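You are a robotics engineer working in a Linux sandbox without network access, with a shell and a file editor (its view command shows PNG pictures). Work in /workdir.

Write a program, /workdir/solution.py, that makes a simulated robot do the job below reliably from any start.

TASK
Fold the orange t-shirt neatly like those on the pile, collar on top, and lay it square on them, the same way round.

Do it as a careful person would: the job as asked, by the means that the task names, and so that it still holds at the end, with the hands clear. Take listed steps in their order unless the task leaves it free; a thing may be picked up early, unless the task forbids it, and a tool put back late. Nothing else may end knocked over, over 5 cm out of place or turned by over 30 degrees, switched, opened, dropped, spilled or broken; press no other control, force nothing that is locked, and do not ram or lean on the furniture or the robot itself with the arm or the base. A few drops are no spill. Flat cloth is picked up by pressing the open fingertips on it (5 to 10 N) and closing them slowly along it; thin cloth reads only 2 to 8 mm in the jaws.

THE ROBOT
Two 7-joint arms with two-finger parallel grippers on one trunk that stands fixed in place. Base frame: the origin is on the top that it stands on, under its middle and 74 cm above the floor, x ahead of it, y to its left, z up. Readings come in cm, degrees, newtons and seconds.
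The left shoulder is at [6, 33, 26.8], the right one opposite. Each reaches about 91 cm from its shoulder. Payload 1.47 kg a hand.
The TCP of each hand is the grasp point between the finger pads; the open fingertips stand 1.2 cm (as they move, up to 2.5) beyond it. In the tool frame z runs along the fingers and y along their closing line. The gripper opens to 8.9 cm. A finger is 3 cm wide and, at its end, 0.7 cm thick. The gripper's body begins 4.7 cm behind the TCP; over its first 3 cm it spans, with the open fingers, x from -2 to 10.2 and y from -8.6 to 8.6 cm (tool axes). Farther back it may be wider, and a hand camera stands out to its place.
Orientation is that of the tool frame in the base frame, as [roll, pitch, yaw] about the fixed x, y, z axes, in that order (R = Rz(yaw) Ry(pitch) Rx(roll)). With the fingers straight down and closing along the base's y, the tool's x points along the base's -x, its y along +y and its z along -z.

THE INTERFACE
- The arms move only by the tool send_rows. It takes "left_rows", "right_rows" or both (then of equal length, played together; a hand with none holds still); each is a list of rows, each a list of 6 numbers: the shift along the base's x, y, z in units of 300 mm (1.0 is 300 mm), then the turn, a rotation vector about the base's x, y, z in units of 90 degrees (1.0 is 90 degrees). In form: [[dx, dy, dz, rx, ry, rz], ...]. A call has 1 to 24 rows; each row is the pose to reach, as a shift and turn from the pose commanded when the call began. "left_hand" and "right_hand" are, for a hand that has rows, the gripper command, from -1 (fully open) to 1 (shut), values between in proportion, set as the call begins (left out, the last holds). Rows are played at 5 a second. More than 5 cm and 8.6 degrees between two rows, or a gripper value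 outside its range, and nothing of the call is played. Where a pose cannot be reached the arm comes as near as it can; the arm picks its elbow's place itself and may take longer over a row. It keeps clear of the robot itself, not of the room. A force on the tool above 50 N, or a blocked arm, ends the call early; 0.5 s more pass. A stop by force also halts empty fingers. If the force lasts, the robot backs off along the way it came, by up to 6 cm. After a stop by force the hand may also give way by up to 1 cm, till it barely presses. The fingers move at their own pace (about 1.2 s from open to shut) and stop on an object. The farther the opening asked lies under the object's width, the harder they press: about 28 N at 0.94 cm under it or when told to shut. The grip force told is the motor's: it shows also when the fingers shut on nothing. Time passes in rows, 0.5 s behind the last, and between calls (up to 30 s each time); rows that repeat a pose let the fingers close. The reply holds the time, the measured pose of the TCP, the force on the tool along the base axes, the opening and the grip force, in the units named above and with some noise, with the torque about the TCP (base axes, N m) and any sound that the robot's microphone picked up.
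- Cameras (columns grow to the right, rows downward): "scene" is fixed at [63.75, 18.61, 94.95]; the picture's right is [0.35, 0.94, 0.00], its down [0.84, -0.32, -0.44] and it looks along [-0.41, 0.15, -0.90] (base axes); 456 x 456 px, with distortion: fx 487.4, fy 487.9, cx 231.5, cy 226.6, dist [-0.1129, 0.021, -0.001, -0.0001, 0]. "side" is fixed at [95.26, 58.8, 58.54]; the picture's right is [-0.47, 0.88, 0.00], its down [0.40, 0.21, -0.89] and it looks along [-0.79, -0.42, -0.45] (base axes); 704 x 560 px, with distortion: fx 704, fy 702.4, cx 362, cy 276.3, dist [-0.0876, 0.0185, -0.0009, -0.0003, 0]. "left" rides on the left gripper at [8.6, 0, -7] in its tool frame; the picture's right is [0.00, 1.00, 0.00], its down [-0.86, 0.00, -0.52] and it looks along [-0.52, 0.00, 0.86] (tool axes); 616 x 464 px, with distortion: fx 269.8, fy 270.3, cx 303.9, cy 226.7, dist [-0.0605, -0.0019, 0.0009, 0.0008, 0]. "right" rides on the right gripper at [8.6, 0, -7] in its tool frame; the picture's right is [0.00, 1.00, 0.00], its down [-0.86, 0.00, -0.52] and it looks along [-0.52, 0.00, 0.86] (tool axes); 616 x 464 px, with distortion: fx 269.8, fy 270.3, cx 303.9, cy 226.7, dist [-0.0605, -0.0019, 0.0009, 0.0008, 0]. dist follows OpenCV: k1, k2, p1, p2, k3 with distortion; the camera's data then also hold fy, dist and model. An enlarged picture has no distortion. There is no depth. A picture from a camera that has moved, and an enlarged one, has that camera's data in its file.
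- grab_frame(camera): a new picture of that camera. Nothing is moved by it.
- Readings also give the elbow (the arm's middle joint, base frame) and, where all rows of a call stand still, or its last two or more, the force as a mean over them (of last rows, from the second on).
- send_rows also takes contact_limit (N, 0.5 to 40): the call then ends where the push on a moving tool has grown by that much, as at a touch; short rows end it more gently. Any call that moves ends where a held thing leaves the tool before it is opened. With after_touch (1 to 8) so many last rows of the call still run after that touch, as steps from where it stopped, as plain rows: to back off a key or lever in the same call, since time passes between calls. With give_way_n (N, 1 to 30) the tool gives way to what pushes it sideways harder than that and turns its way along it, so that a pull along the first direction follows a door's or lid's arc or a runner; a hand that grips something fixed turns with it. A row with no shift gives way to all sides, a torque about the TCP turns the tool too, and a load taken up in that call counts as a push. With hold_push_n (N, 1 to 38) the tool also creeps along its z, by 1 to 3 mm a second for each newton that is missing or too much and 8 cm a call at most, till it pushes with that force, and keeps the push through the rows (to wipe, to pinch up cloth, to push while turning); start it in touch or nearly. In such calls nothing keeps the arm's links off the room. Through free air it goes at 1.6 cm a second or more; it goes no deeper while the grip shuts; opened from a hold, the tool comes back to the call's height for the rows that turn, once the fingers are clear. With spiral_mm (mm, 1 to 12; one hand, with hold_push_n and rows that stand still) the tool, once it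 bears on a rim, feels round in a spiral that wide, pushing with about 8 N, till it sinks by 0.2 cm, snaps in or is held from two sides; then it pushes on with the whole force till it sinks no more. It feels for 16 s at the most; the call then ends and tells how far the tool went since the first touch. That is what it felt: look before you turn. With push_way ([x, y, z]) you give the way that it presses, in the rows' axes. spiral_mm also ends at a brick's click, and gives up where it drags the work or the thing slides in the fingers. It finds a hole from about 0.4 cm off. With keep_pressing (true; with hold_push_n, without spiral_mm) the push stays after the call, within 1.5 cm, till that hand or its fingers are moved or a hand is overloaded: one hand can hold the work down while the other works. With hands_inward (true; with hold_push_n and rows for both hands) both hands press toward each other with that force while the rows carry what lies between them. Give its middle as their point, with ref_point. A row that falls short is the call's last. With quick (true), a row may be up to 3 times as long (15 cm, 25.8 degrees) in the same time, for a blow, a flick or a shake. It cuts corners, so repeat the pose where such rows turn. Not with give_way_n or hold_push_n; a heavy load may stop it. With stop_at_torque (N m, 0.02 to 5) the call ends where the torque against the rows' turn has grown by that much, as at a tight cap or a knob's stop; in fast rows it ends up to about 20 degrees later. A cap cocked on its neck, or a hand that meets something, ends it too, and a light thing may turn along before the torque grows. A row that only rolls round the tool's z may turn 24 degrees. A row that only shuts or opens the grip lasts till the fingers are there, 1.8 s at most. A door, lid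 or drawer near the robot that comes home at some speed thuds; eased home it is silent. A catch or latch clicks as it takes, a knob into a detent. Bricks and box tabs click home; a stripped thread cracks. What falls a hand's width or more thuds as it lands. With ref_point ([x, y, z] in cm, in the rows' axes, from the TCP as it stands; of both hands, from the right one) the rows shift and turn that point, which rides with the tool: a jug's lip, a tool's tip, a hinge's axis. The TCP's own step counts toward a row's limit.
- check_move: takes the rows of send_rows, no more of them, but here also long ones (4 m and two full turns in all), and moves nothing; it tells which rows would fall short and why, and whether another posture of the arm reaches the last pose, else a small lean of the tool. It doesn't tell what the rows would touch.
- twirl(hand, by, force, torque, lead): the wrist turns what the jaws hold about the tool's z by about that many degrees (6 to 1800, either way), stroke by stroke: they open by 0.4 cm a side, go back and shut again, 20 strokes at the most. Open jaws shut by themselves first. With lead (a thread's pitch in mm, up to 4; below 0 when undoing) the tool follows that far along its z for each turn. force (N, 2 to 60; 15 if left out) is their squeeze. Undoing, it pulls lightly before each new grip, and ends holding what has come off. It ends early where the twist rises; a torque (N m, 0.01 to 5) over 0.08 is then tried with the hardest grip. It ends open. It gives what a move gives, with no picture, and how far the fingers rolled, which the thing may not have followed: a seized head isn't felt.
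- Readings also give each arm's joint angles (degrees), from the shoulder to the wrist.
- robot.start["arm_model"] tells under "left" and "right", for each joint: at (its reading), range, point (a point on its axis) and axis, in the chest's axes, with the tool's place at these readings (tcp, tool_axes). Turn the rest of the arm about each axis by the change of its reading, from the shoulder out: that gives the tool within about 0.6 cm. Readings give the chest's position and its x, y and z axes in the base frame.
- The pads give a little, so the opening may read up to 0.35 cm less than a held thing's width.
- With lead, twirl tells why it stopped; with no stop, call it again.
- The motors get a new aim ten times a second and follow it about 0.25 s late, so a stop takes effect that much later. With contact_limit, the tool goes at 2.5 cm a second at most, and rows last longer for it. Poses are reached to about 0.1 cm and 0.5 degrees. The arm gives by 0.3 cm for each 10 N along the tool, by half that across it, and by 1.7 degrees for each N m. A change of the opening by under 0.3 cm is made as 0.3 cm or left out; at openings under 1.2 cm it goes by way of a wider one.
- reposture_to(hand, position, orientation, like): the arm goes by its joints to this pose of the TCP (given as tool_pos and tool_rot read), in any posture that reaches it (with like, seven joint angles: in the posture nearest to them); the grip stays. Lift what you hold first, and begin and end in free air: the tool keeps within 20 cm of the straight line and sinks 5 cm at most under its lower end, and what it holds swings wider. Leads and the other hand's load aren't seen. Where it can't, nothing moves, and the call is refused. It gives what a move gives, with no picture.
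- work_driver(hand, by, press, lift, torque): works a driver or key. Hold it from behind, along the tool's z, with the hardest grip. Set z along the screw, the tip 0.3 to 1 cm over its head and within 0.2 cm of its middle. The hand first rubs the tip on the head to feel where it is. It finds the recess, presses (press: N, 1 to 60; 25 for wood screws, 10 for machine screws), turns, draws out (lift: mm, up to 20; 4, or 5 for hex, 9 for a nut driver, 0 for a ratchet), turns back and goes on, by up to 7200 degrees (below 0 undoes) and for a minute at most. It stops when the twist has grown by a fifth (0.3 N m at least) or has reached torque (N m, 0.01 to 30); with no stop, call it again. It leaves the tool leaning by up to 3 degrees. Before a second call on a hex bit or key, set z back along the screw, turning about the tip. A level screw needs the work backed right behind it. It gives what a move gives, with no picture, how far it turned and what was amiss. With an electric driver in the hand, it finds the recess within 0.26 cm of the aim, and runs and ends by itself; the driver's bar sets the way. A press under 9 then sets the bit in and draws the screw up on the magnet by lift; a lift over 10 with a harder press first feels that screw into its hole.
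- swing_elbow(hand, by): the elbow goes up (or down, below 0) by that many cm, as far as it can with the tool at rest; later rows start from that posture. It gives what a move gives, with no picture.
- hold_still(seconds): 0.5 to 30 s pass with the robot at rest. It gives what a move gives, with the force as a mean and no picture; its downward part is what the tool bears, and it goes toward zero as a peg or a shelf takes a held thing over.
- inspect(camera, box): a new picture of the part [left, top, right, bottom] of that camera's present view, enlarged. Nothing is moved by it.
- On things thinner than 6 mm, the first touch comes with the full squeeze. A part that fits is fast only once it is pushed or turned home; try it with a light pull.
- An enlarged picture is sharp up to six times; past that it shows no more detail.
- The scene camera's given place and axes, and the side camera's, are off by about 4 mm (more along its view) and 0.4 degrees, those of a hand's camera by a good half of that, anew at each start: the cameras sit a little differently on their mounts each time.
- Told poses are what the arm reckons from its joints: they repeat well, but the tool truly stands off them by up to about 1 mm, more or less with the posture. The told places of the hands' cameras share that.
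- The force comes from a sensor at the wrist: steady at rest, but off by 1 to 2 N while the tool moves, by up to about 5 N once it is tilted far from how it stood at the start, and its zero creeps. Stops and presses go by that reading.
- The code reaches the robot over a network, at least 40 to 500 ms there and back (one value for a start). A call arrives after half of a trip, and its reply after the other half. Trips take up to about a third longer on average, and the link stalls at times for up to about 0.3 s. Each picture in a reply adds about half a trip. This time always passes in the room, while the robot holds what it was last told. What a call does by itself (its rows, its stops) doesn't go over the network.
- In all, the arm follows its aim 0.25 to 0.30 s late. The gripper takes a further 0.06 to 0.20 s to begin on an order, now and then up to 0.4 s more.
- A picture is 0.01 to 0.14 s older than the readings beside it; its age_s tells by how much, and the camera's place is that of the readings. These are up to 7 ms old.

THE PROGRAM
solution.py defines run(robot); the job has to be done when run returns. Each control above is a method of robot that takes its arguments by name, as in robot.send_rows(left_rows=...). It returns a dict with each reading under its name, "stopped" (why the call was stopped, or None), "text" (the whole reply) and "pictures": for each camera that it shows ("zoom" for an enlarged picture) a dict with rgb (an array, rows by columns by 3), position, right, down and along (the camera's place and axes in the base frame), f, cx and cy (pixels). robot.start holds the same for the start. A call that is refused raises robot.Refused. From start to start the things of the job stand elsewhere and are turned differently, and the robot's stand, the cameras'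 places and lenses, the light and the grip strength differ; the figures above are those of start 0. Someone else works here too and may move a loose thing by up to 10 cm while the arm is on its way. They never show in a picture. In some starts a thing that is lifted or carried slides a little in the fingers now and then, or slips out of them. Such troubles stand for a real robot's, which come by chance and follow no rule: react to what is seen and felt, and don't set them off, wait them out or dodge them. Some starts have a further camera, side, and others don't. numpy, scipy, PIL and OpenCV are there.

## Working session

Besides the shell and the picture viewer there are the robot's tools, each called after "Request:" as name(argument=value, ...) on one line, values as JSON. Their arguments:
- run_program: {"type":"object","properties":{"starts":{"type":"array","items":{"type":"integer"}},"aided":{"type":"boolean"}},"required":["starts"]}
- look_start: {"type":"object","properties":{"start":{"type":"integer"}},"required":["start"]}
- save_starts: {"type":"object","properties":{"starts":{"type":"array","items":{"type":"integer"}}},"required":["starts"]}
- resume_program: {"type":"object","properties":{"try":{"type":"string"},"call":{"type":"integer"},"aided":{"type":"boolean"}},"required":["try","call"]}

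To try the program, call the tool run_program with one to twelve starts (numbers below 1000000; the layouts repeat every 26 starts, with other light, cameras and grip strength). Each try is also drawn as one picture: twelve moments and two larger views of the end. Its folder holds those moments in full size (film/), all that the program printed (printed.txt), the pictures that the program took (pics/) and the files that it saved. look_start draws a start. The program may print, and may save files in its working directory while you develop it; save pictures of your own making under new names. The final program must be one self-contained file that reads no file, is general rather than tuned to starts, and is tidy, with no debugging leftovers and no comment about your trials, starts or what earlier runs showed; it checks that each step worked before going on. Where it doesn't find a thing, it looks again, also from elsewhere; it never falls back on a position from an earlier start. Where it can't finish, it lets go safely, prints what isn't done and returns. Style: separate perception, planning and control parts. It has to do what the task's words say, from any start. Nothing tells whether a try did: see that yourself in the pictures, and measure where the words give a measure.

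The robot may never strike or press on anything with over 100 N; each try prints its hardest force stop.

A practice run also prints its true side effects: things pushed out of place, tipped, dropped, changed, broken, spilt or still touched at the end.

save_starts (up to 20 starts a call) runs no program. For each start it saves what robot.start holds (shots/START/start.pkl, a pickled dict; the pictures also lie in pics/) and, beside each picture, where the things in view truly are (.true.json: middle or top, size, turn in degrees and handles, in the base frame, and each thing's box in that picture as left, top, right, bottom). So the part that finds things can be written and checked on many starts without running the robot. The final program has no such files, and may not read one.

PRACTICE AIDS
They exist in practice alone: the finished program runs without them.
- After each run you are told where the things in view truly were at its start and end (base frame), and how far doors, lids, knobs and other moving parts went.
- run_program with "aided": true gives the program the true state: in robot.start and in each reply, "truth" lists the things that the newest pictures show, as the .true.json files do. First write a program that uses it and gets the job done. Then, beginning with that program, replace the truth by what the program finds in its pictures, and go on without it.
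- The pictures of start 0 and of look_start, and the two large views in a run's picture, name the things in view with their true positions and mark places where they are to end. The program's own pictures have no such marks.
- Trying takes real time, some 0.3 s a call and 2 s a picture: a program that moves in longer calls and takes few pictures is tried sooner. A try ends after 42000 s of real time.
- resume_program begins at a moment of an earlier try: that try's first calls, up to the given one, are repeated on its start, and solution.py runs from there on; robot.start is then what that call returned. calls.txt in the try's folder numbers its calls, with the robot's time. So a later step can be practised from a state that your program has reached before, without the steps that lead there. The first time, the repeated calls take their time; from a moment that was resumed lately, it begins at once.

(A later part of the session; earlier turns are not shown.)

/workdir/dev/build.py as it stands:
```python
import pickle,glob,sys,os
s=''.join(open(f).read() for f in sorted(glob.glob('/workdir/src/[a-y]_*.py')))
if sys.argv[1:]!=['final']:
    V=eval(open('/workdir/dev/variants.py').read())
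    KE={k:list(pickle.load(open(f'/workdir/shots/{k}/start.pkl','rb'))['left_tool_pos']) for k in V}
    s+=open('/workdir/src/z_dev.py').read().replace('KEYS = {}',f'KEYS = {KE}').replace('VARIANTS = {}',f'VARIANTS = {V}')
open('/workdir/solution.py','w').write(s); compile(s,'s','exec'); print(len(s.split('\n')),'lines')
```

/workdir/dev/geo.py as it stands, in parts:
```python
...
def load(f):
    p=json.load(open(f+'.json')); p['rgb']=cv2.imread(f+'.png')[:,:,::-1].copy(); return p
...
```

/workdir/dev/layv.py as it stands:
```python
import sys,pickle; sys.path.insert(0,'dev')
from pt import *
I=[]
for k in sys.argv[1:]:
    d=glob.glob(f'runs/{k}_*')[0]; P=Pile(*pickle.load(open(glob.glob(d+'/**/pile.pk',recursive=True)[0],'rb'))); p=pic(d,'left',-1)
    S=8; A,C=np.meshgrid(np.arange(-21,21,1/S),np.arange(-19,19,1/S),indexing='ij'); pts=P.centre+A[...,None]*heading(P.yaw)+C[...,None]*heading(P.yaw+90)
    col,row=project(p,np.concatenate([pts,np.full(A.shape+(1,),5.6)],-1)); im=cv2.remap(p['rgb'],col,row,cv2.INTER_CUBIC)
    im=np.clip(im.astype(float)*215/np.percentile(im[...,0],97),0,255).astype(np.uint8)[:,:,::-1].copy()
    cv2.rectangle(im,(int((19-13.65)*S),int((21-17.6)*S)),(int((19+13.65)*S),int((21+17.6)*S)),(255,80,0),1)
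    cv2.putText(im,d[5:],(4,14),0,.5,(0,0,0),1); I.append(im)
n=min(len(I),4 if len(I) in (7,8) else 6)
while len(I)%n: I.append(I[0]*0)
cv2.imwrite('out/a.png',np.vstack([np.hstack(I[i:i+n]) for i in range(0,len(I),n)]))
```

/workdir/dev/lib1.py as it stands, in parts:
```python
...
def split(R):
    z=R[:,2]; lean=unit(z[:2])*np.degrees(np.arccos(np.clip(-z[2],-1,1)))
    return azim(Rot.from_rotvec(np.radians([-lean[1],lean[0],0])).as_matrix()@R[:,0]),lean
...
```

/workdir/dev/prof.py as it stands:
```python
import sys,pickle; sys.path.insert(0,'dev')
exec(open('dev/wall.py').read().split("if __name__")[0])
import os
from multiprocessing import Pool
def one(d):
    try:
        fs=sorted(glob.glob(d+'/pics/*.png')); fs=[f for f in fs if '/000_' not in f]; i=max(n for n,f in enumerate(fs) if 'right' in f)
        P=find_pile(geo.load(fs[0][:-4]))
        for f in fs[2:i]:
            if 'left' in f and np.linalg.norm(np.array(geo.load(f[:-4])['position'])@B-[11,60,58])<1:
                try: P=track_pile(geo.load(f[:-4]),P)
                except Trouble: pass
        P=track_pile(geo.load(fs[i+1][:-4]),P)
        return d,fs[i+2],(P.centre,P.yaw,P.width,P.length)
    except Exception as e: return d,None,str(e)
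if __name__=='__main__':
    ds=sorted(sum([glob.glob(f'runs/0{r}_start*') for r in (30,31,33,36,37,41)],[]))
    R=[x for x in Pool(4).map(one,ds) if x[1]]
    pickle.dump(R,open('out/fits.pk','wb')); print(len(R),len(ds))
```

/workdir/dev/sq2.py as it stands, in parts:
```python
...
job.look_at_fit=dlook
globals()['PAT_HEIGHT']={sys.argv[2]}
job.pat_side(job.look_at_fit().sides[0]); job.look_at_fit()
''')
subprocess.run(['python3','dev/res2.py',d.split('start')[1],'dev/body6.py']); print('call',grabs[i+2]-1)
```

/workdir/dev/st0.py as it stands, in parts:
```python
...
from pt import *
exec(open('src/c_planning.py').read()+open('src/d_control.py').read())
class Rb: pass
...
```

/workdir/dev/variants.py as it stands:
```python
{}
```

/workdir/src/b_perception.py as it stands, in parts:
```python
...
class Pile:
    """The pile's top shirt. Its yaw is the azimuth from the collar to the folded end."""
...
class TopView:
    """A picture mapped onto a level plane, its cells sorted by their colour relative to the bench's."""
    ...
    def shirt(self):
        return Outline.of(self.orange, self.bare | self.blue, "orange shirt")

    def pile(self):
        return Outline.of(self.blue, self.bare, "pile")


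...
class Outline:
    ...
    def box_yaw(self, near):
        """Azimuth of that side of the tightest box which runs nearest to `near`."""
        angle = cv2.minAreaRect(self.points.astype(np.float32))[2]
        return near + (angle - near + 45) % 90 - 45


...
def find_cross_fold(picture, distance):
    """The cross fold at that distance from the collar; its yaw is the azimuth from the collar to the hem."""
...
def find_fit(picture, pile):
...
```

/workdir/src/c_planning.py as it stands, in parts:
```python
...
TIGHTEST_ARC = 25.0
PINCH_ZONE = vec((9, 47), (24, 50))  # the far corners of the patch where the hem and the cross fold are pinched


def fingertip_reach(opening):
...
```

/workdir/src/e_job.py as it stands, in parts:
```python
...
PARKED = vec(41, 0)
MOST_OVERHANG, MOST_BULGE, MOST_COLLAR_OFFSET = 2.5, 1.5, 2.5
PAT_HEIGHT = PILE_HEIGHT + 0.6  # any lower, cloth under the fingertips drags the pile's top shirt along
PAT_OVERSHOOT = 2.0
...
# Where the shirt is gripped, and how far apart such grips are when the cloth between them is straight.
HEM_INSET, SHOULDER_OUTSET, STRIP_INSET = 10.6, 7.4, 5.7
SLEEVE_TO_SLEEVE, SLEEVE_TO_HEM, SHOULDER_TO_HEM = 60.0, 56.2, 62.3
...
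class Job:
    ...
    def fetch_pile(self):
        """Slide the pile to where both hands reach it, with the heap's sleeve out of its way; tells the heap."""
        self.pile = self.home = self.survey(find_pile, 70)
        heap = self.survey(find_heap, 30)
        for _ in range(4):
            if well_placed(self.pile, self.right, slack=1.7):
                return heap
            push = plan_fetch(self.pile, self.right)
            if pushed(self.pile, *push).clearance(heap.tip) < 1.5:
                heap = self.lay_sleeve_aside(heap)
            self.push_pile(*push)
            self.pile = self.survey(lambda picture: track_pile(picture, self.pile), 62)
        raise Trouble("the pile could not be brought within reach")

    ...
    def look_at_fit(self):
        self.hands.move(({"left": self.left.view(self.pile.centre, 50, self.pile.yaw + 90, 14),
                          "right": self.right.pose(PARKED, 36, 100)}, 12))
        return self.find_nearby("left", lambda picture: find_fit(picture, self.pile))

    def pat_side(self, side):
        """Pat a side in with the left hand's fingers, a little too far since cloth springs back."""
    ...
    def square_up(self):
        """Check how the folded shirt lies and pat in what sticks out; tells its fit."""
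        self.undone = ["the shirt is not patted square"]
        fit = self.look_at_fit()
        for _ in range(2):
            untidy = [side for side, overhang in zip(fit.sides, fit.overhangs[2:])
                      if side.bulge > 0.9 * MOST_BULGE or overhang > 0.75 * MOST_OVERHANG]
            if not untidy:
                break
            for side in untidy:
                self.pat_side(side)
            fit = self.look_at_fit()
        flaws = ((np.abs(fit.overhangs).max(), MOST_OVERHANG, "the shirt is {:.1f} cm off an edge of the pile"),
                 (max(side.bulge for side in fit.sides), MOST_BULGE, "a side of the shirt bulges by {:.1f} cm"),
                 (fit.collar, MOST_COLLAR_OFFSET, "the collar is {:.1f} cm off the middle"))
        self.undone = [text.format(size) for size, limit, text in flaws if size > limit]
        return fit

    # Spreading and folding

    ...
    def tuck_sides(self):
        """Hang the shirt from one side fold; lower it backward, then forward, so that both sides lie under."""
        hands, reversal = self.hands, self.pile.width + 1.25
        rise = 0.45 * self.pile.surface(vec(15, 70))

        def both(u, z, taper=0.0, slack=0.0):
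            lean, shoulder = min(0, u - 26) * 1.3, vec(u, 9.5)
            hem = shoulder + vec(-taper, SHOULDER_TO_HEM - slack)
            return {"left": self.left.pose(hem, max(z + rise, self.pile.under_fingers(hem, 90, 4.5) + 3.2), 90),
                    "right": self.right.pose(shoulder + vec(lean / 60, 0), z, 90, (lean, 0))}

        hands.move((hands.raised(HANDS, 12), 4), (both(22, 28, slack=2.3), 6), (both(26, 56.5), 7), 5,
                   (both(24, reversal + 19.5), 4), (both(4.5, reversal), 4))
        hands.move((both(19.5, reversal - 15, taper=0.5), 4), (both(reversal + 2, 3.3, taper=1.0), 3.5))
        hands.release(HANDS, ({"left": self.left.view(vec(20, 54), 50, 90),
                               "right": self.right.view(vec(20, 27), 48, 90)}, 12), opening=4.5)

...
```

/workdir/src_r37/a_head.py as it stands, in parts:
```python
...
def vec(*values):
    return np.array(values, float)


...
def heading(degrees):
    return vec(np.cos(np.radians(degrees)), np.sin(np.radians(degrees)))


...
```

View /workdir/out/a.png

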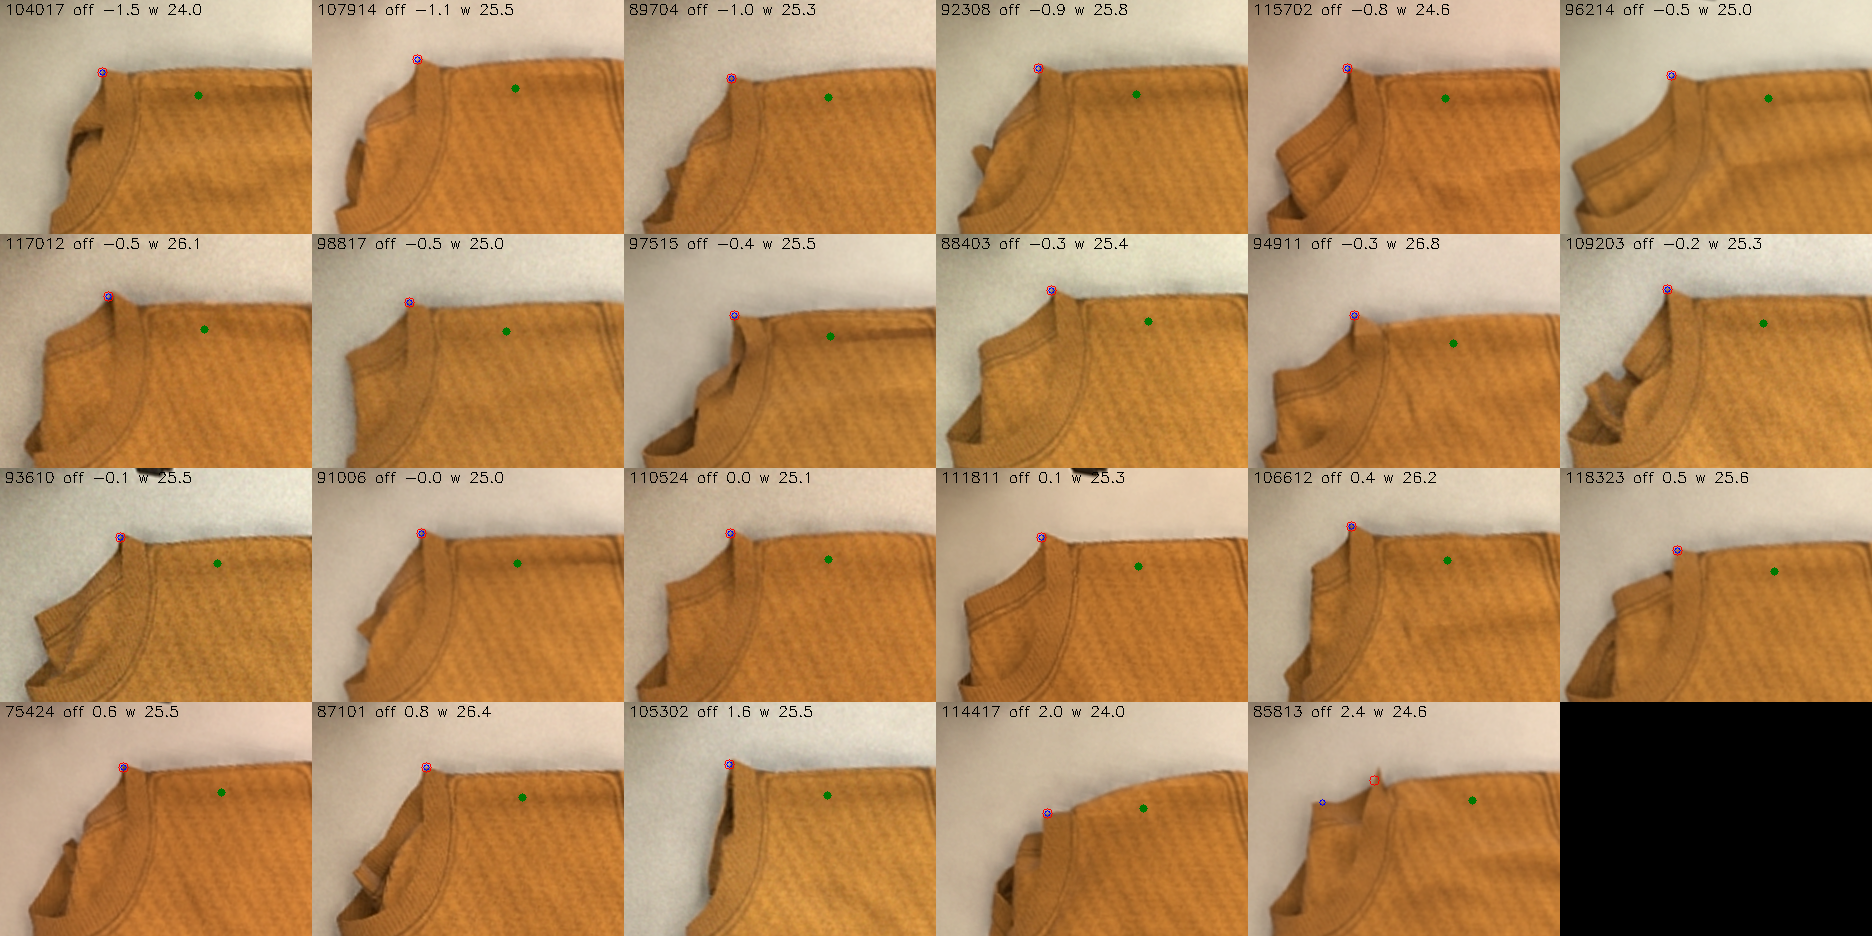

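```bash
cd /workdir && python3 dev/build.py final && awk 'length>120' solution.py | wc -l && python3 -B -c "import solution; print(solution.run)" && (python3 -m pyflakes solution.py 2>/dev/null; true) && rm -rf __pycache__ && rm -rf src_r54 && cp -r src src_r54 && cp solution.py dev/sol_r54_final.py && grep -n "print\|open(\|pickle" solution.py; python3 - <<'E'
L=[17,2,12,1,11,24,13,5,20,8,25,3]
print([ (4700+50*i)*26+l for i,l in enumerate(L)])
E
```

```text
1027 lines
0
<function run at 0x7f4b7d06f100>
1026:    print("Not done: " + "; ".join(job.undone) if job.undone else "The shirt lies folded on the pile.")
[122217, 123502, 124812, 126101, 127411, 128724, 130013, 131305, 132620, 133908, 135225, 136503]
```

Request:
run_program(starts=[122217,123502,124812,126101,127411,128724,130013,131305,132620,133908,135225,136503])

```text
start 122217: the program ran to its end; ended at 138 s after 66 calls; force stops 0; side effects: none; picture: runs/054_start122217/film.png
truly, at the start (base frame, cm): orange t-shirt middle [36.9, 19.9, 2.8], its own corners (two of the hem, then the upper outer ends) [[46.3, 17.2, 0.1], [40.8, 27.4, 1.8], [50.4, 13.4, 0.1], [22.3, 14.5, 0.1]], the middle of its top edge [36.6, 35.9, 1.3], 18% lying open; folded t-shirt middle [58.1, 55.9, 2.9], turned 33.0 degrees; folded t-shirt middle [57.7, 57.4, 0.9], turned 30.0 degrees
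truly, at the end (base frame, cm): orange t-shirt middle [58.1, 53.7, 5.5], its own corners (two of the hem, then the upper outer ends) [[45.2, 60.6, 4.7], [55.3, 70.0, 4.8], [53.5, 60.9, 6.0], [52.3, 61.2, 6.0]], the middle of its top edge [46.9, 66.7, 4.1], 27% lying open; folded t-shirt middle [57.9, 54.7, 2.9], turned 36.0 degrees; folded t-shirt middle [57.4, 56.5, 0.9], turned 35.0 degrees
Not done: the collar is 2.7 cm off the middle

start 123502: the program ran to its end; ended at 150 s after 60 calls; force stops 0; side effects: none; picture: runs/054_start123502/film.png
truly, at the start (base frame, cm): orange t-shirt middle [18.7, 0.2, 2.8], its own corners (two of the hem, then the upper outer ends) [[28.4, 1.4, 0.1], [19.4, 8.7, 1.8], [33.6, -0.5, 0.1], [7.4, -10.4, 0.1]], the middle of its top edge [12.1, 14.8, 1.3], 18% lying open; folded t-shirt middle [40.6, 32.0, 2.9], turned 42.0 degrees; folded t-shirt middle [40.3, 34.0, 0.9], turned 40.0 degrees
truly, at the end (base frame, cm): orange t-shirt middle [41.5, 30.0, 5.6], its own corners (two of the hem, then the upper outer ends) [[28.3, 34.2, 4.6], [35.7, 42.7, 5.5], [40.5, 38.3, 4.8], [34.7, 35.8, 5.0]], the middle of its top edge [28.8, 43.4, 4.1], 27% lying open; folded t-shirt middle [40.5, 31.3, 2.9], turned 47.0 degrees; folded t-shirt middle [39.5, 32.9, 0.9], turned 44.0 degrees
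The shirt lies folded on the pile.

start 124812: the program ran to its end; ended at 140 s after 59 calls; force stops 0; side effects: none; picture: runs/054_start124812/film.png
truly, at the start (base frame, cm): orange t-shirt middle [20.7, 0.4, 2.8], its own corners (two of the hem, then the upper outer ends) [[30.4, 1.1, 0.1], [21.8, 8.8, 1.8], [35.5, -1.1, 0.1], [8.7, -9.6, 0.1]], the middle of its top edge [14.9, 15.4, 1.3], 18% lying open; folded t-shirt middle [43.8, 27.2, 2.9], turned 48.0 degrees; folded t-shirt middle [42.9, 28.7, 0.9], turned 46.0 degrees
truly, at the end (base frame, cm): orange t-shirt middle [45.5, 25.9, 5.4], its own corners (two of the hem, then the upper outer ends) [[31.2, 27.8, 5.3], [37.2, 41.0, 4.3], [36.4, 26.6, 4.4], [40.9, 34.7, 5.5]], the middle of its top edge [31.5, 36.6, 4.1], 27% lying open; folded t-shirt middle [44.0, 26.6, 2.9], turned 53.0 degrees; folded t-shirt middle [42.5, 27.3, 0.9], turned 51.0 degrees
The shirt lies folded on the pile.

start 126101: the program ran to its end; ended at 139 s after 59 calls; force stops 0; side effects: none; picture: runs/054_start126101/film.png
truly, at the start (base frame, cm): orange t-shirt middle [31.7, 14.7, 2.8], its own corners (two of the hem, then the upper outer ends) [[41.4, 13.6, 0.1], [34.2, 22.8, 1.8], [46.0, 10.6, 0.1], [18.2, 6.9, 0.1]], the middle of its top edge [28.6, 30.4, 1.3], 17% lying open; folded t-shirt middle [61.8, 48.0, 2.9], turned 57.0 degrees; folded t-shirt middle [60.5, 49.0, 0.9], turned 54.0 degrees
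truly, at the end (base frame, cm): orange t-shirt middle [63.4, 46.9, 5.4], its own corners (two of the hem, then the upper outer ends) [[47.1, 47.6, 5.3], [55.6, 58.9, 5.4], [58.3, 53.4, 4.4], [55.1, 54.0, 5.1]], the middle of its top edge [48.9, 57.4, 4.1], 27% lying open; folded t-shirt middle [62.5, 47.3, 2.9], turned 56.0 degrees; folded t-shirt middle [60.7, 47.8, 0.9], turned 55.0 degrees
The shirt lies folded on the pile.

start 127411: the program ran to its end; ended at 135 s after 63 calls; force stops 0; side effects: none; picture: runs/054_start127411/film.png
truly, at the start (base frame, cm): orange t-shirt middle [36.0, 20.5, 2.8], its own corners (two of the hem, then the upper outer ends) [[45.8, 20.2, 0.1], [37.9, 28.7, 1.8], [50.6, 17.5, 0.1], [23.2, 11.7, 0.1]], the middle of its top edge [31.7, 35.9, 1.3], 18% lying open; folded t-shirt middle [62.8, 46.7, 2.9], turned 59.0 degrees
truly, at the end (base frame, cm): orange t-shirt middle [64.4, 46.1, 5.3], its own corners (two of the hem, then the upper outer ends) [[51.1, 46.9, 6.3], [55.3, 60.0, 5.1], [60.6, 56.0, 4.9], [54.1, 46.1, 5.3]], the middle of its top edge [47.2, 55.7, 4.2], 30% lying open; folded t-shirt middle [63.2, 46.8, 2.9], turned 60.0 degrees; folded t-shirt middle [61.9, 47.5, 0.9], turned 59.0 degrees
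The shirt lies folded on the pile.

start 128724: the program ran to its end; ended at 140 s after 65 calls; force stops 0; side effects: none; picture: runs/054_start128724/film.png
truly, at the start (base frame, cm): orange t-shirt middle [38.6, 23.2, 2.8], its own corners (two of the hem, then the upper outer ends) [[48.3, 24.8, 0.1], [38.9, 31.7, 1.8], [53.5, 23.0, 0.1], [27.7, 12.1, 0.1]], the middle of its top edge [31.4, 37.5, 1.3], 18% lying open
truly, at the end (base frame, cm): orange t-shirt middle [65.0, 44.5, 5.7], its own corners (two of the hem, then the upper outer ends) [[52.7, 49.2, 4.3], [60.1, 59.2, 4.4], [61.0, 50.7, 5.7], [56.1, 50.8, 6.0]], the middle of its top edge [53.4, 57.5, 4.1], 27% lying open; folded t-shirt middle [63.4, 45.4, 2.9], turned 44.0 degrees; folded t-shirt middle [62.4, 47.1, 0.9], turned 42.0 degrees
The shirt lies folded on the pile.

start 130013: the program ran to its end; ended at 179 s after 68 calls; force stops 0; side effects: none; picture: runs/054_start130013/film.png
truly, at the start (base frame, cm): orange t-shirt middle [32.2, 28.9, 2.8], its own corners (two of the hem, then the upper outer ends) [[41.9, 30.5, 0.1], [32.6, 37.4, 1.8], [47.2, 28.7, 0.1], [21.3, 17.9, 0.1]], the middle of its top edge [25.2, 43.3, 1.3], 18% lying open; folded t-shirt middle [55.8, 53.5, 2.9], turned 59.0 degrees; folded t-shirt middle [54.7, 54.5, 0.9], turned 56.0 degrees
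truly, at the end (base frame, cm): orange t-shirt middle [56.2, 52.8, 5.4], its own corners (two of the hem, then the upper outer ends) [[42.1, 54.7, 6.1], [46.6, 64.2, 4.7], [48.8, 57.5, 4.4], [50.8, 61.1, 6.2]], the middle of its top edge [40.2, 60.1, 4.1], 26% lying open; folded t-shirt middle [55.9, 53.5, 2.9], turned 60.0 degrees; folded t-shirt middle [54.7, 54.4, 0.9], turned 59.0 degrees
The shirt lies folded on the pile.

start 131305: the program ran to its end; ended at 122 s after 57 calls; force stops 0; side effects: none; picture: runs/054_start131305/film.png
truly, at the start (base frame, cm): orange t-shirt middle [34.0, 15.5, 2.8], its own corners (two of the hem, then the upper outer ends) [[43.0, 11.5, 0.1], [39.0, 22.4, 1.8], [46.4, 7.2, 0.1], [18.8, 12.3, 0.1]], the middle of its top edge [36.0, 31.4, 1.3], 18% lying open; folded t-shirt middle [57.4, 43.3, 2.9], turned 53.0 degrees; folded t-shirt middle [56.1, 44.2, 0.9], turned 50.0 degrees
truly, at the end (base frame, cm): orange t-shirt middle [59.6, 42.4, 5.3], its own corners (two of the hem, then the upper outer ends) [[44.4, 46.9, 4.4], [53.1, 55.8, 5.5], [57.0, 52.2, 4.8], [49.5, 46.0, 6.0]], the middle of its top edge [44.5, 52.9, 4.1], 28% lying open; folded t-shirt middle [57.9, 42.6, 2.9], turned 54.0 degrees
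The shirt lies folded on the pile.

start 132620: the program ran to its end; ended at 155 s after 70 calls; force stops 0; side effects: none; picture: runs/054_start132620/film.png
truly, at the start (base frame, cm): orange t-shirt middle [31.6, 28.6, 2.8], its own corners (two of the hem, then the upper outer ends) [[41.0, 31.5, 0.1], [30.8, 37.1, 1.8], [46.4, 30.4, 0.1], [22.3, 16.2, 0.1]], the middle of its top edge [22.6, 41.8, 1.3], 18% lying open; folded t-shirt middle [62.8, 43.9, 2.9], turned 54.0 degrees; folded t-shirt middle [61.4, 44.8, 0.9], turned 51.0 degrees
truly, at the end (base frame, cm): orange t-shirt middle [63.8, 43.6, 5.3], its own corners (two of the hem, then the upper outer ends) [[49.0, 46.8, 5.5], [55.2, 58.5, 4.4], [58.7, 50.7, 4.4], [57.9, 51.3, 5.7]], the middle of its top edge [48.6, 52.6, 4.2], 27% lying open; folded t-shirt middle [63.4, 44.0, 2.9], turned 55.0 degrees; folded t-shirt middle [61.8, 44.6, 0.9], turned 53.0 degrees
The shirt lies folded on the pile.

start 133908: the program ran to its end; ended at 122 s after 55 calls; force stops 0; side effects: none; picture: runs/054_start133908/film.png
truly, at the start (base frame, cm): orange t-shirt middle [33.8, 19.4, 2.8], its own corners (two of the hem, then the upper outer ends) [[43.3, 16.9, 0.1], [37.6, 27.0, 1.8], [47.4, 13.2, 0.1], [19.4, 13.7, 0.1]], the middle of its top edge [33.1, 35.4, 1.3], 17% lying open; folded t-shirt middle [57.2, 49.7, 2.9], turned 55.0 degrees; folded t-shirt middle [55.8, 50.5, 0.9], turned 52.0 degrees
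truly, at the end (base frame, cm): orange t-shirt middle [58.6, 49.1, 5.4], its own corners (two of the hem, then the upper outer ends) [[43.9, 49.1, 5.2], [51.5, 64.3, 5.2], [53.2, 53.7, 4.4], [48.3, 53.7, 5.9]], the middle of its top edge [44.4, 59.6, 4.1], 29% lying open; folded t-shirt middle [57.6, 49.5, 2.9], turned 56.0 degrees; folded t-shirt middle [55.9, 50.1, 0.9], turned 55.0 degrees
The shirt lies folded on the pile.

start 135225: the program ran to its end; ended at 146 s after 69 calls; force stops 0; side effects: none; picture: runs/054_start135225/film.png
truly, at the start (base frame, cm): orange t-shirt middle [33.7, 24.7, 2.8], its own corners (two of the hem, then the upper outer ends) [[42.8, 28.4, 0.1], [32.1, 33.0, 1.8], [48.3, 27.9, 0.1], [25.6, 11.4, 0.1]], the middle of its top edge [23.5, 37.0, 1.3], 18% lying open; folded t-shirt middle [64.0, 44.6, 2.9], turned 47.0 degrees; folded t-shirt middle [63.1, 46.2, 0.9], turned 45.0 degrees
truly, at the end (base frame, cm): orange t-shirt middle [65.3, 44.1, 5.4], its own corners (two of the hem, then the upper outer ends) [[50.8, 48.5, 4.7], [60.1, 59.5, 4.3], [62.6, 53.8, 5.2], [57.8, 51.7, 5.2]], the middle of its top edge [51.4, 55.1, 4.1], 27% lying open; folded t-shirt middle [64.1, 44.6, 2.9], turned 49.0 degrees; folded t-shirt middle [62.7, 45.6, 0.9], turned 48.0 degrees
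The shirt lies folded on the pile.

start 136503: the program ran to its end; ended at 127 s after 57 calls; force stops 0; side effects: none; picture: runs/054_start136503/film.png
truly, at the start (base frame, cm): orange t-shirt middle [36.3, 16.6, 2.8], its own corners (two of the hem, then the upper outer ends) [[45.6, 19.6, 0.1], [35.3, 25.0, 1.8], [51.0, 18.7, 0.1], [27.1, 4.0, 0.1]], the middle of its top edge [27.1, 29.7, 1.3], 18% lying open; folded t-shirt middle [60.8, 46.6, 2.9], turned 36.0 degrees; folded t-shirt middle [60.5, 48.4, 0.9], turned 34.0 degrees
truly, at the end (base frame, cm): orange t-shirt middle [62.5, 44.4, 5.4], its own corners (two of the hem, then the upper outer ends) [[47.0, 51.6, 5.6], [57.3, 58.7, 5.8], [59.8, 52.6, 5.0], [61.0, 53.5, 6.6]], the middle of its top edge [50.9, 58.2, 4.1], 26% lying open; folded t-shirt middle [61.4, 45.0, 2.9], turned 38.0 degrees; folded t-shirt middle [60.9, 47.0, 0.9], turned 36.0 degrees
The shirt lies folded on the pile.
```

```bash
cd /workdir && cmp solution.py dev/sol_r54_final.py && python3 dev/fin2.py 054 122217:57.9,54.7,36 123502:40.5,31.3,47 124812:44.0,26.6,53 126101:62.5,47.3,56 127411:63.2,46.8,60 128724:63.4,45.4,44 130013:55.9,53.5,60 131305:57.9,42.6,54 132620:63.4,44.0,55 133908:57.6,49.5,56 135225:64.1,44.6,49 136503:61.4,45.0,38; python3 - <<'E'
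import numpy as np
for k,t,p,a in [(122217,(46.9,66.7),(57.9,54.7),36),(123502,(28.8,43.4),(40.5,31.3),47),(124812,(31.5,36.6),(44,26.6),53),(126101,(48.9,57.4),(62.5,47.3),56),(127411,(47.2,55.7),(63.2,46.8),60),(128724,(53.4,57.5),(63.4,45.4),44),(130013,(40.2,60.1),(55.9,53.5),60),(131305,(44.5,52.9),(57.9,42.6),54),(132620,(48.6,52.6),(63.4,44),55),(133908,(44.4,59.6),(57.6,49.5),56),(135225,(51.4,55.1),(64.1,44.6),49),(136503,(50.9,58.2),(61.4,45),38)]:
    print(k,round(float((np.array(t)-p)@[np.cos(np.radians(a)),np.sin(np.radians(a))]),1),end='; ')
E
grep -l "leant\|hardest" runs/054_*/*.txt
```

```text
runs/054_start122217 overhangs collar,fold,near,far [-0.1, 0.5, 0.0, 1.4]
runs/054_start123502 overhangs collar,fold,near,far [0.1, 0.8, -0.2, 0.8]
runs/054_start124812 overhangs collar,fold,near,far [-0.2, 1.0, -0.1, 1.5]
runs/054_start126101 overhangs collar,fold,near,far [1.4, -0.0, 0.0, 1.3]
runs/054_start127411 overhangs collar,fold,near,far [1.2, 0.3, 1.8, 1.8]
runs/054_start128724 overhangs collar,fold,near,far [-0.2, 1.2, 0.7, 1.4]
runs/054_start130013 overhangs collar,fold,near,far [0.7, -0.1, 0.1, -0.5]
runs/054_start131305 overhangs collar,fold,near,far [0.0, 0.6, 0.0, 1.4]
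runs/054_start132620 overhangs collar,fold,near,far [1.0, -1.2, 0.6, 0.4]
runs/054_start133908 overhangs collar,fold,near,far [0.5, 0.3, 1.3, 1.9]
runs/054_start135225 overhangs collar,fold,near,far [0.2, 0.7, 0.4, 1.5]
runs/054_start136503 overhangs collar,fold,near,far [0.6, 0.4, -0.4, 1.0]
122217 -1.8; 123502 0.9; 124812 0.5; 126101 0.8; 127411 -0.3; 128724 1.2; 130013 -2.1; 131305 0.5; 132620 -1.4; 133908 1.0; 135225 -0.4; 136503 -0.1; 
```

View /workdir/out/a.png

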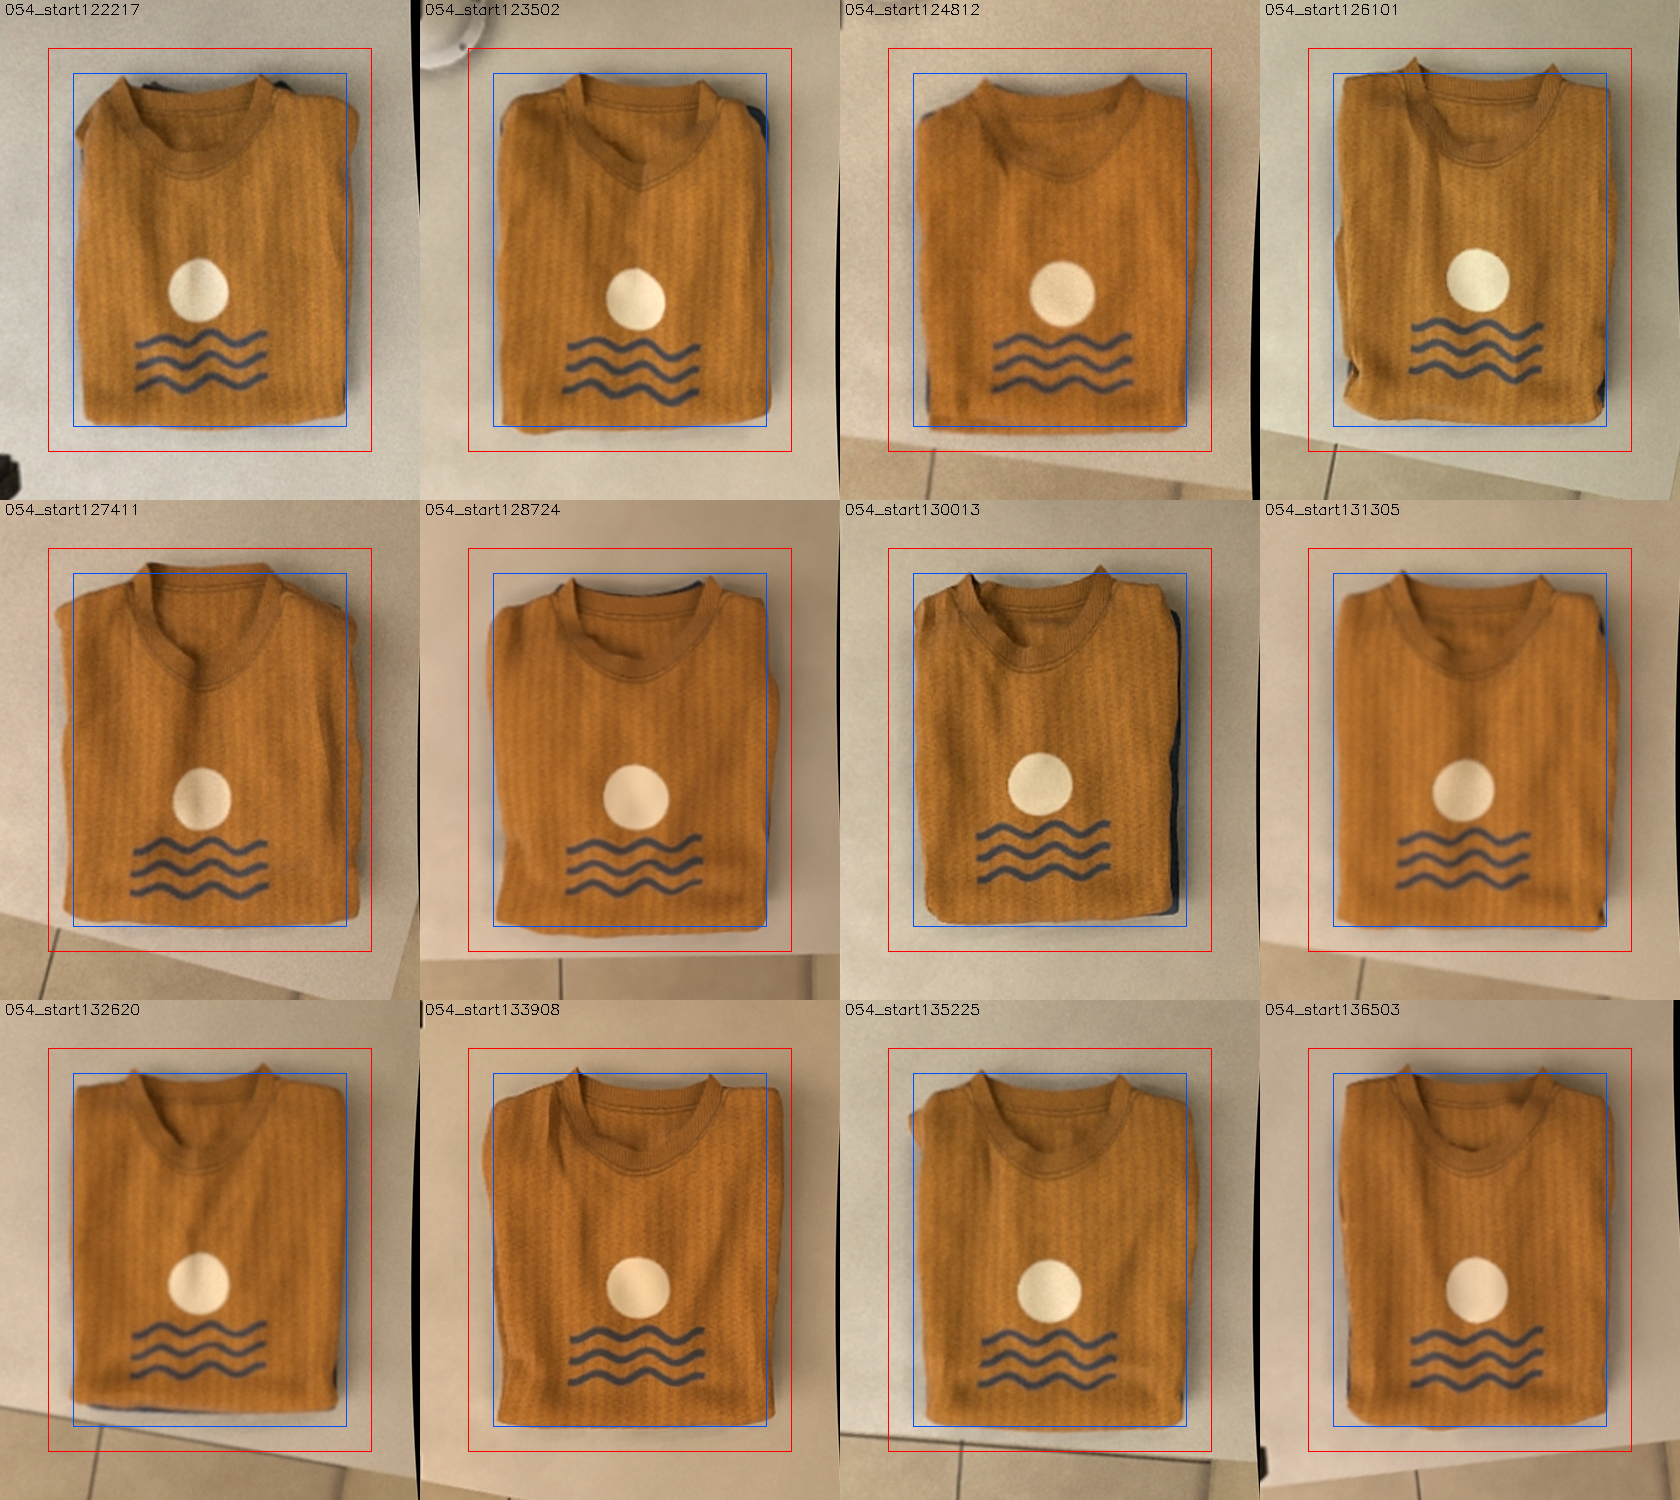

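```bash
cd /workdir && python3 - <<'E'
import json,glob
for t in json.load(open(glob.glob('shots/5/pics/*scene.true.json')[0]))['things']: print({k:v for k,v in t.items() if k in('name','size','centre','yaw')})
E
cat > /tmp/w.py <<'E'
import sys,pickle; sys.path.insert(0,'dev'); sys.argv=['x']
exec(open('dev/prof.py').read().split("if __name__=='__main__'")[0])
I=[]
for d in sorted(glob.glob('runs/054_*')):
    _,f,P=one(d); P=Pile(*P); fs=sorted(glob.glob(d+'/pics/*.png')); R=[x for x in fs if 'right' in x]
    F=find_cross_fold(geo.load(R[-1][:-4]),P.length+.2); out=[]
    for g in fs[fs.index(f):-1]:
        try: t=find_fit(geo.load(g[:-4]),P); out.append((np.round(t.overhangs,1).tolist(),[round(float(s.bulge),1) for s in t.sides]))
        except Trouble as e: out.append('-')
    o=TopView(geo.load(fs[-1][:-4]),5.6).shirt(); y=o.box_yaw(P.yaw); a,c=o.points@heading(y),o.points@heading(y+90)
    W=[np.ptp(c[np.abs(a-a.min()-s)<1]) for s in range(5,33,3)]
    print(d[14:],'pile %.1f x %.1f strip %.1f'%(P.width,P.length,F.width),'end box %.1f x %.1f median w %.1f'%(np.ptp(c),np.ptp(a),np.median(W)),out)
E
python3 /tmp/w.py
```

```text
{'name': 'orange t-shirt', 'centre': [34.0, 15.5, 2.8]}
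{'name': 'folded t-shirt', 'centre': [57.4, 43.3, 2.9], 'size': [28.6, 37.2, 2.0], 'yaw': 53.0}
{'name': 'folded t-shirt', 'centre': [56.1, 44.2, 0.9], 'size': [28.6, 37.2, 2.0], 'yaw': 50.0}
122217 pile 27.6 x 35.3 strip 26.0 end box 28.4 x 35.7 median w 27.8 [([-0.1, 0.4, 2.7, 0.5], [1.9, 0.8]), ([-0.1, 0.5, 1.9, 0.6], [2.0, 0.9]), ([-0.1, 0.5, 0.3, 0.6], [0.6, 0.9])]
123502 pile 27.6 x 35.5 strip 25.5 end box 28.0 x 36.0 median w 27.4 [([0.1, 0.7, 1.3, 0.3], [1.4, 0.5]), ([0.1, 0.6, 0.1, 0.3], [0.5, 0.5])]
124812 pile 27.6 x 35.5 strip 26.2 end box 28.7 x 35.7 median w 28.0 [([-0.2, 0.5, 1.3, 0.9], [1.5, 0.9]), ([-0.2, 0.5, 0.2, 0.9], [0.6, 0.9])]
126101 pile 27.7 x 35.6 strip 25.3 end box 28.6 x 36.2 median w 27.8 [([0.8, 0.3, 2.1, 0.6], [2.1, 0.8]), ([0.7, 0.3, 0.2, 0.6], [0.7, 0.8])]
127411 pile 27.6 x 35.6 strip 28.3 end box 30.5 x 36.8 median w 29.7 [([0.6, 0.5, 2.7, 2.1], [1.8, 0.8]), ([0.6, 0.5, 1.9, 1.5], [1.1, 0.8])]
128724 pile 27.7 x 35.6 strip 26.0 end box 29.3 x 35.8 median w 28.1 [([-0.3, 0.7, 0.8, 1.0], [1.3, 1.1])]
130013 pile 27.5 x 35.0 strip 25.1 end box 26.9 x 35.7 median w 26.1 [([0.6, 0.2, 1.8, -0.8], [1.9, 1.0]), ([0.6, 0.2, 0.1, -0.8], [0.4, 1.0])]
131305 pile 27.1 x 35.1 strip 26.1 end box 28.8 x 35.6 median w 27.9 [([0.0, 0.6, 0.6, 1.0], [0.6, 0.8])]
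132620 pile 27.3 x 35.2 strip 26.3 end box 28.2 x 35.0 median w 27.7 [([0.4, -0.6, 1.9, 0.1], [1.6, 0.6]), ([0.1, -0.5, 0.5, 0.2], [0.4, 0.6])]
133908 pile 27.4 x 35.3 strip 26.3 end box 30.5 x 36.0 median w 29.0 [([0.2, 0.5, 1.8, 1.1], [1.3, 0.9])]
135225 pile 27.5 x 35.4 strip 26.0 end box 29.3 x 35.8 median w 27.9 [([0.0, 0.7, 1.5, 0.9], [1.7, 1.0]), ([-0.0, 0.7, 0.7, 0.9], [1.2, 1.0])]
136503 pile 27.4 x 35.3 strip 24.8 end box 27.9 x 36.2 median w 27.0 [([0.3, 0.7, 0.1, 0.4], [1.1, 0.5])]
```

```bash
cd /workdir && python3 - <<'E'
s=open('src/c_planning.py').read()
s=s.replace("""PINCH_ZONE = vec((9, 47), (24, 50))  # the far corners of the patch where the hem and the cross fold are pinched
""","""PINCH_ZONE = vec((9, 47), (24, 50))  # the far corners of the patch where the hem and the cross fold are pinched
MOST_MISFIT, MOST_BULGE = 2.5, 1.5  # the limits of a neat fold
""")
s=s.rstrip('\n')+'''


def untidy_sides(fit):
    """The sides that come near a limit of neatness; where the width does, the side that stands out more."""
    overhangs = fit.overhangs[2:]
    wide = overhangs.sum() > 0.65 * MOST_MISFIT
    return [side for side, overhang in zip(fit.sides, overhangs)
            if side.bulge > 0.9 * MOST_BULGE or overhang > 0.75 * MOST_MISFIT or wide and overhang == overhangs.max()]


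def flaws(fit):
    """What keeps the shirt from lying neatly, in words."""
    size = np.abs(fit.overhangs.reshape(2, 2).sum(1)).max()
    measures = ((np.abs(fit.overhangs).max(), MOST_MISFIT, "the shirt is {:.1f} cm off an edge of the pile"),
                (size, MOST_MISFIT, "the shirt is {:.1f} cm off the size of the others"),
                (max(side.bulge for side in fit.sides), MOST_BULGE, "a side of the shirt bulges by {:.1f} cm"),
                (fit.collar, MOST_MISFIT, "the collar is {:.1f} cm off the middle"))
    return [text.format(value) for value, limit, text in measures if value > limit]


'''
open('src/c_planning.py','w').write(s)
s=open('src/e_job.py').read()
s=s.replace("MOST_OVERHANG, MOST_BULGE, MOST_COLLAR_OFFSET = 2.5, 1.5, 2.5\n","")
a=s.index("        for _ in range(2):\n            untidy"); b=s.index("        return fit\n\n    # Spreading")
s=s[:a]+'''        for _ in range(4):
            sides = untidy_sides(fit)
            if not sides:
                break
            for side in sides:
                self.pat_side(side)
            fit = self.look_at_fit()
        self.undone = flaws(fit)
'''+s[b:]
s=s.replace("HEM_INSET, SHOULDER_OUTSET, STRIP_INSET = 10.6, 7.4, 5.7","HEM_INSET, SHOULDER_OUTSET, STRIP_INSET = 10.8, 7.2, 5.7").replace("self.pile.width + 1.25","self.pile.width + 0.8")
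open('src/e_job.py','w').write(s)
s=open('dev/sq2.py').read()
s=s.replace("""globals()['PAT_HEIGHT']={sys.argv[2]}
job.pat_side(job.look_at_fit().sides[0]); job.look_at_fit()
""","""job.square_up(); print(job.undone)
import pickle; pickle.dump((job.pile.centre,job.pile.yaw,job.pile.width,job.pile.length),open('pile.pk','wb'))
""")
open('dev/sq3.py','w').write(s)
E
python3 dev/sq3.py 054_start133908; python3 dev/sq3.py 054_start128724; python3 dev/sq3.py 054_start127411
```

```text
call 48
call 58
call 50
```

Request:
resume_program(try="054_start127411", call=50)

```text
start 127411: the program ran to its end; ended at 154 s after 20 calls; force stops 0; side effects: ts pile was pushed out of place; picture: runs/055_start127411/film.png
truly, at the start (base frame, cm): orange t-shirt middle [36.0, 20.5, 2.8], its own corners (two of the hem, then the upper outer ends) [[45.8, 20.2, 0.1], [37.9, 28.7, 1.8], [50.6, 17.5, 0.1], [23.2, 11.7, 0.1]], the middle of its top edge [31.7, 35.9, 1.3], 18% lying open; folded t-shirt middle [62.8, 46.7, 2.9], turned 59.0 degrees
truly, at the end (base frame, cm): orange t-shirt middle [58.4, 35.5, 5.3], its own corners (two of the hem, then the upper outer ends) [[45.1, 36.0, 6.4], [48.8, 49.0, 5.2], [54.2, 45.1, 4.9], [48.1, 35.3, 5.3]], the middle of its top edge [40.8, 44.6, 4.1], 30% lying open; folded t-shirt middle [57.1, 36.1, 2.9], turned 61.0 degrees; folded t-shirt middle [56.2, 37.3, 0.9], turned 59.0 degrees
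FIT [0.6 0.5 2.6 2.1] [1.7, 0.8]
FIT [0.6 0.5 2.1 1.3] [1.3, 0.3]
FIT [0.6 0.5 1.3 1.3] [0.8, 0.3]
FIT [0.6 0.6 1.3 1.3] [0.9, 0.3]
FIT [0.6 0.6 1.3 1.3] [0.9, 0.3]
['the shirt is 2.6 cm off the size of the others']
```

```bash
cd /workdir && python3 dev/sq3.py 054_start133908
```

```text
call 48
```

Request:
resume_program(try="054_start133908", call=48)

```text
start 133908: the program ran to its end; ended at 122 s after 6 calls; force stops 0; side effects: ts pile was pushed out of place; picture: runs/056_start133908/film.png
truly, at the start (base frame, cm): orange t-shirt middle [33.8, 19.4, 2.8], its own corners (two of the hem, then the upper outer ends) [[43.3, 16.9, 0.1], [37.6, 27.0, 1.8], [47.4, 13.2, 0.1], [19.4, 13.7, 0.1]], the middle of its top edge [33.1, 35.4, 1.3], 17% lying open; folded t-shirt middle [57.2, 49.7, 2.9], turned 55.0 degrees; folded t-shirt middle [55.8, 50.5, 0.9], turned 52.0 degrees
truly, at the end (base frame, cm): orange t-shirt middle [52.7, 39.8, 5.5], its own corners (two of the hem, then the upper outer ends) [[38.3, 39.3, 5.3], [44.3, 54.2, 5.2], [46.8, 43.8, 4.4], [42.2, 43.6, 5.9]], the middle of its top edge [37.7, 49.1, 4.1], 28% lying open; folded t-shirt middle [51.6, 40.0, 2.9], turned 60.0 degrees; folded t-shirt middle [50.5, 41.1, 0.9], turned 58.0 degrees
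FIT [0.2 0.4 1.9 1.1] [1.4, 0.9]
FIT [0.2 0.4 0.3 1.1] [0.4, 0.9]
[]
```

```bash
cd /workdir && python3 dev/sq3.py 054_start128724
```

```text
call 58
```

Request:
resume_program(try="054_start128724", call=58)

```text
start 128724: the program ran to its end; ended at 140 s after 6 calls; force stops 0; side effects: ts pile was pushed out of place; picture: runs/057_start128724/film.png
truly, at the start (base frame, cm): orange t-shirt middle [38.6, 23.2, 2.8], its own corners (two of the hem, then the upper outer ends) [[48.3, 24.8, 0.1], [38.9, 31.7, 1.8], [53.5, 23.0, 0.1], [27.7, 12.1, 0.1]], the middle of its top edge [31.4, 37.5, 1.3], 18% lying open
truly, at the end (base frame, cm): orange t-shirt middle [58.4, 36.5, 5.7], its own corners (two of the hem, then the upper outer ends) [[45.3, 37.9, 4.3], [49.7, 49.4, 4.4], [52.9, 41.5, 5.7], [48.2, 40.3, 6.1]], the middle of its top edge [43.8, 46.2, 4.1], 27% lying open; folded t-shirt middle [56.6, 37.0, 2.9], turned 59.0 degrees; folded t-shirt middle [55.4, 38.1, 0.9], turned 56.0 degrees
FIT [-0.4  0.8  0.8  1. ] [1.3, 1.1]
FIT [-0.4  0.8  0.8  0.3] [1.3, 0.7]
[]
```

```bash
cd /workdir && python3 dev/build.py final && python3 dev/layv.py 055 056 057
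```

```text
1041 lines
```

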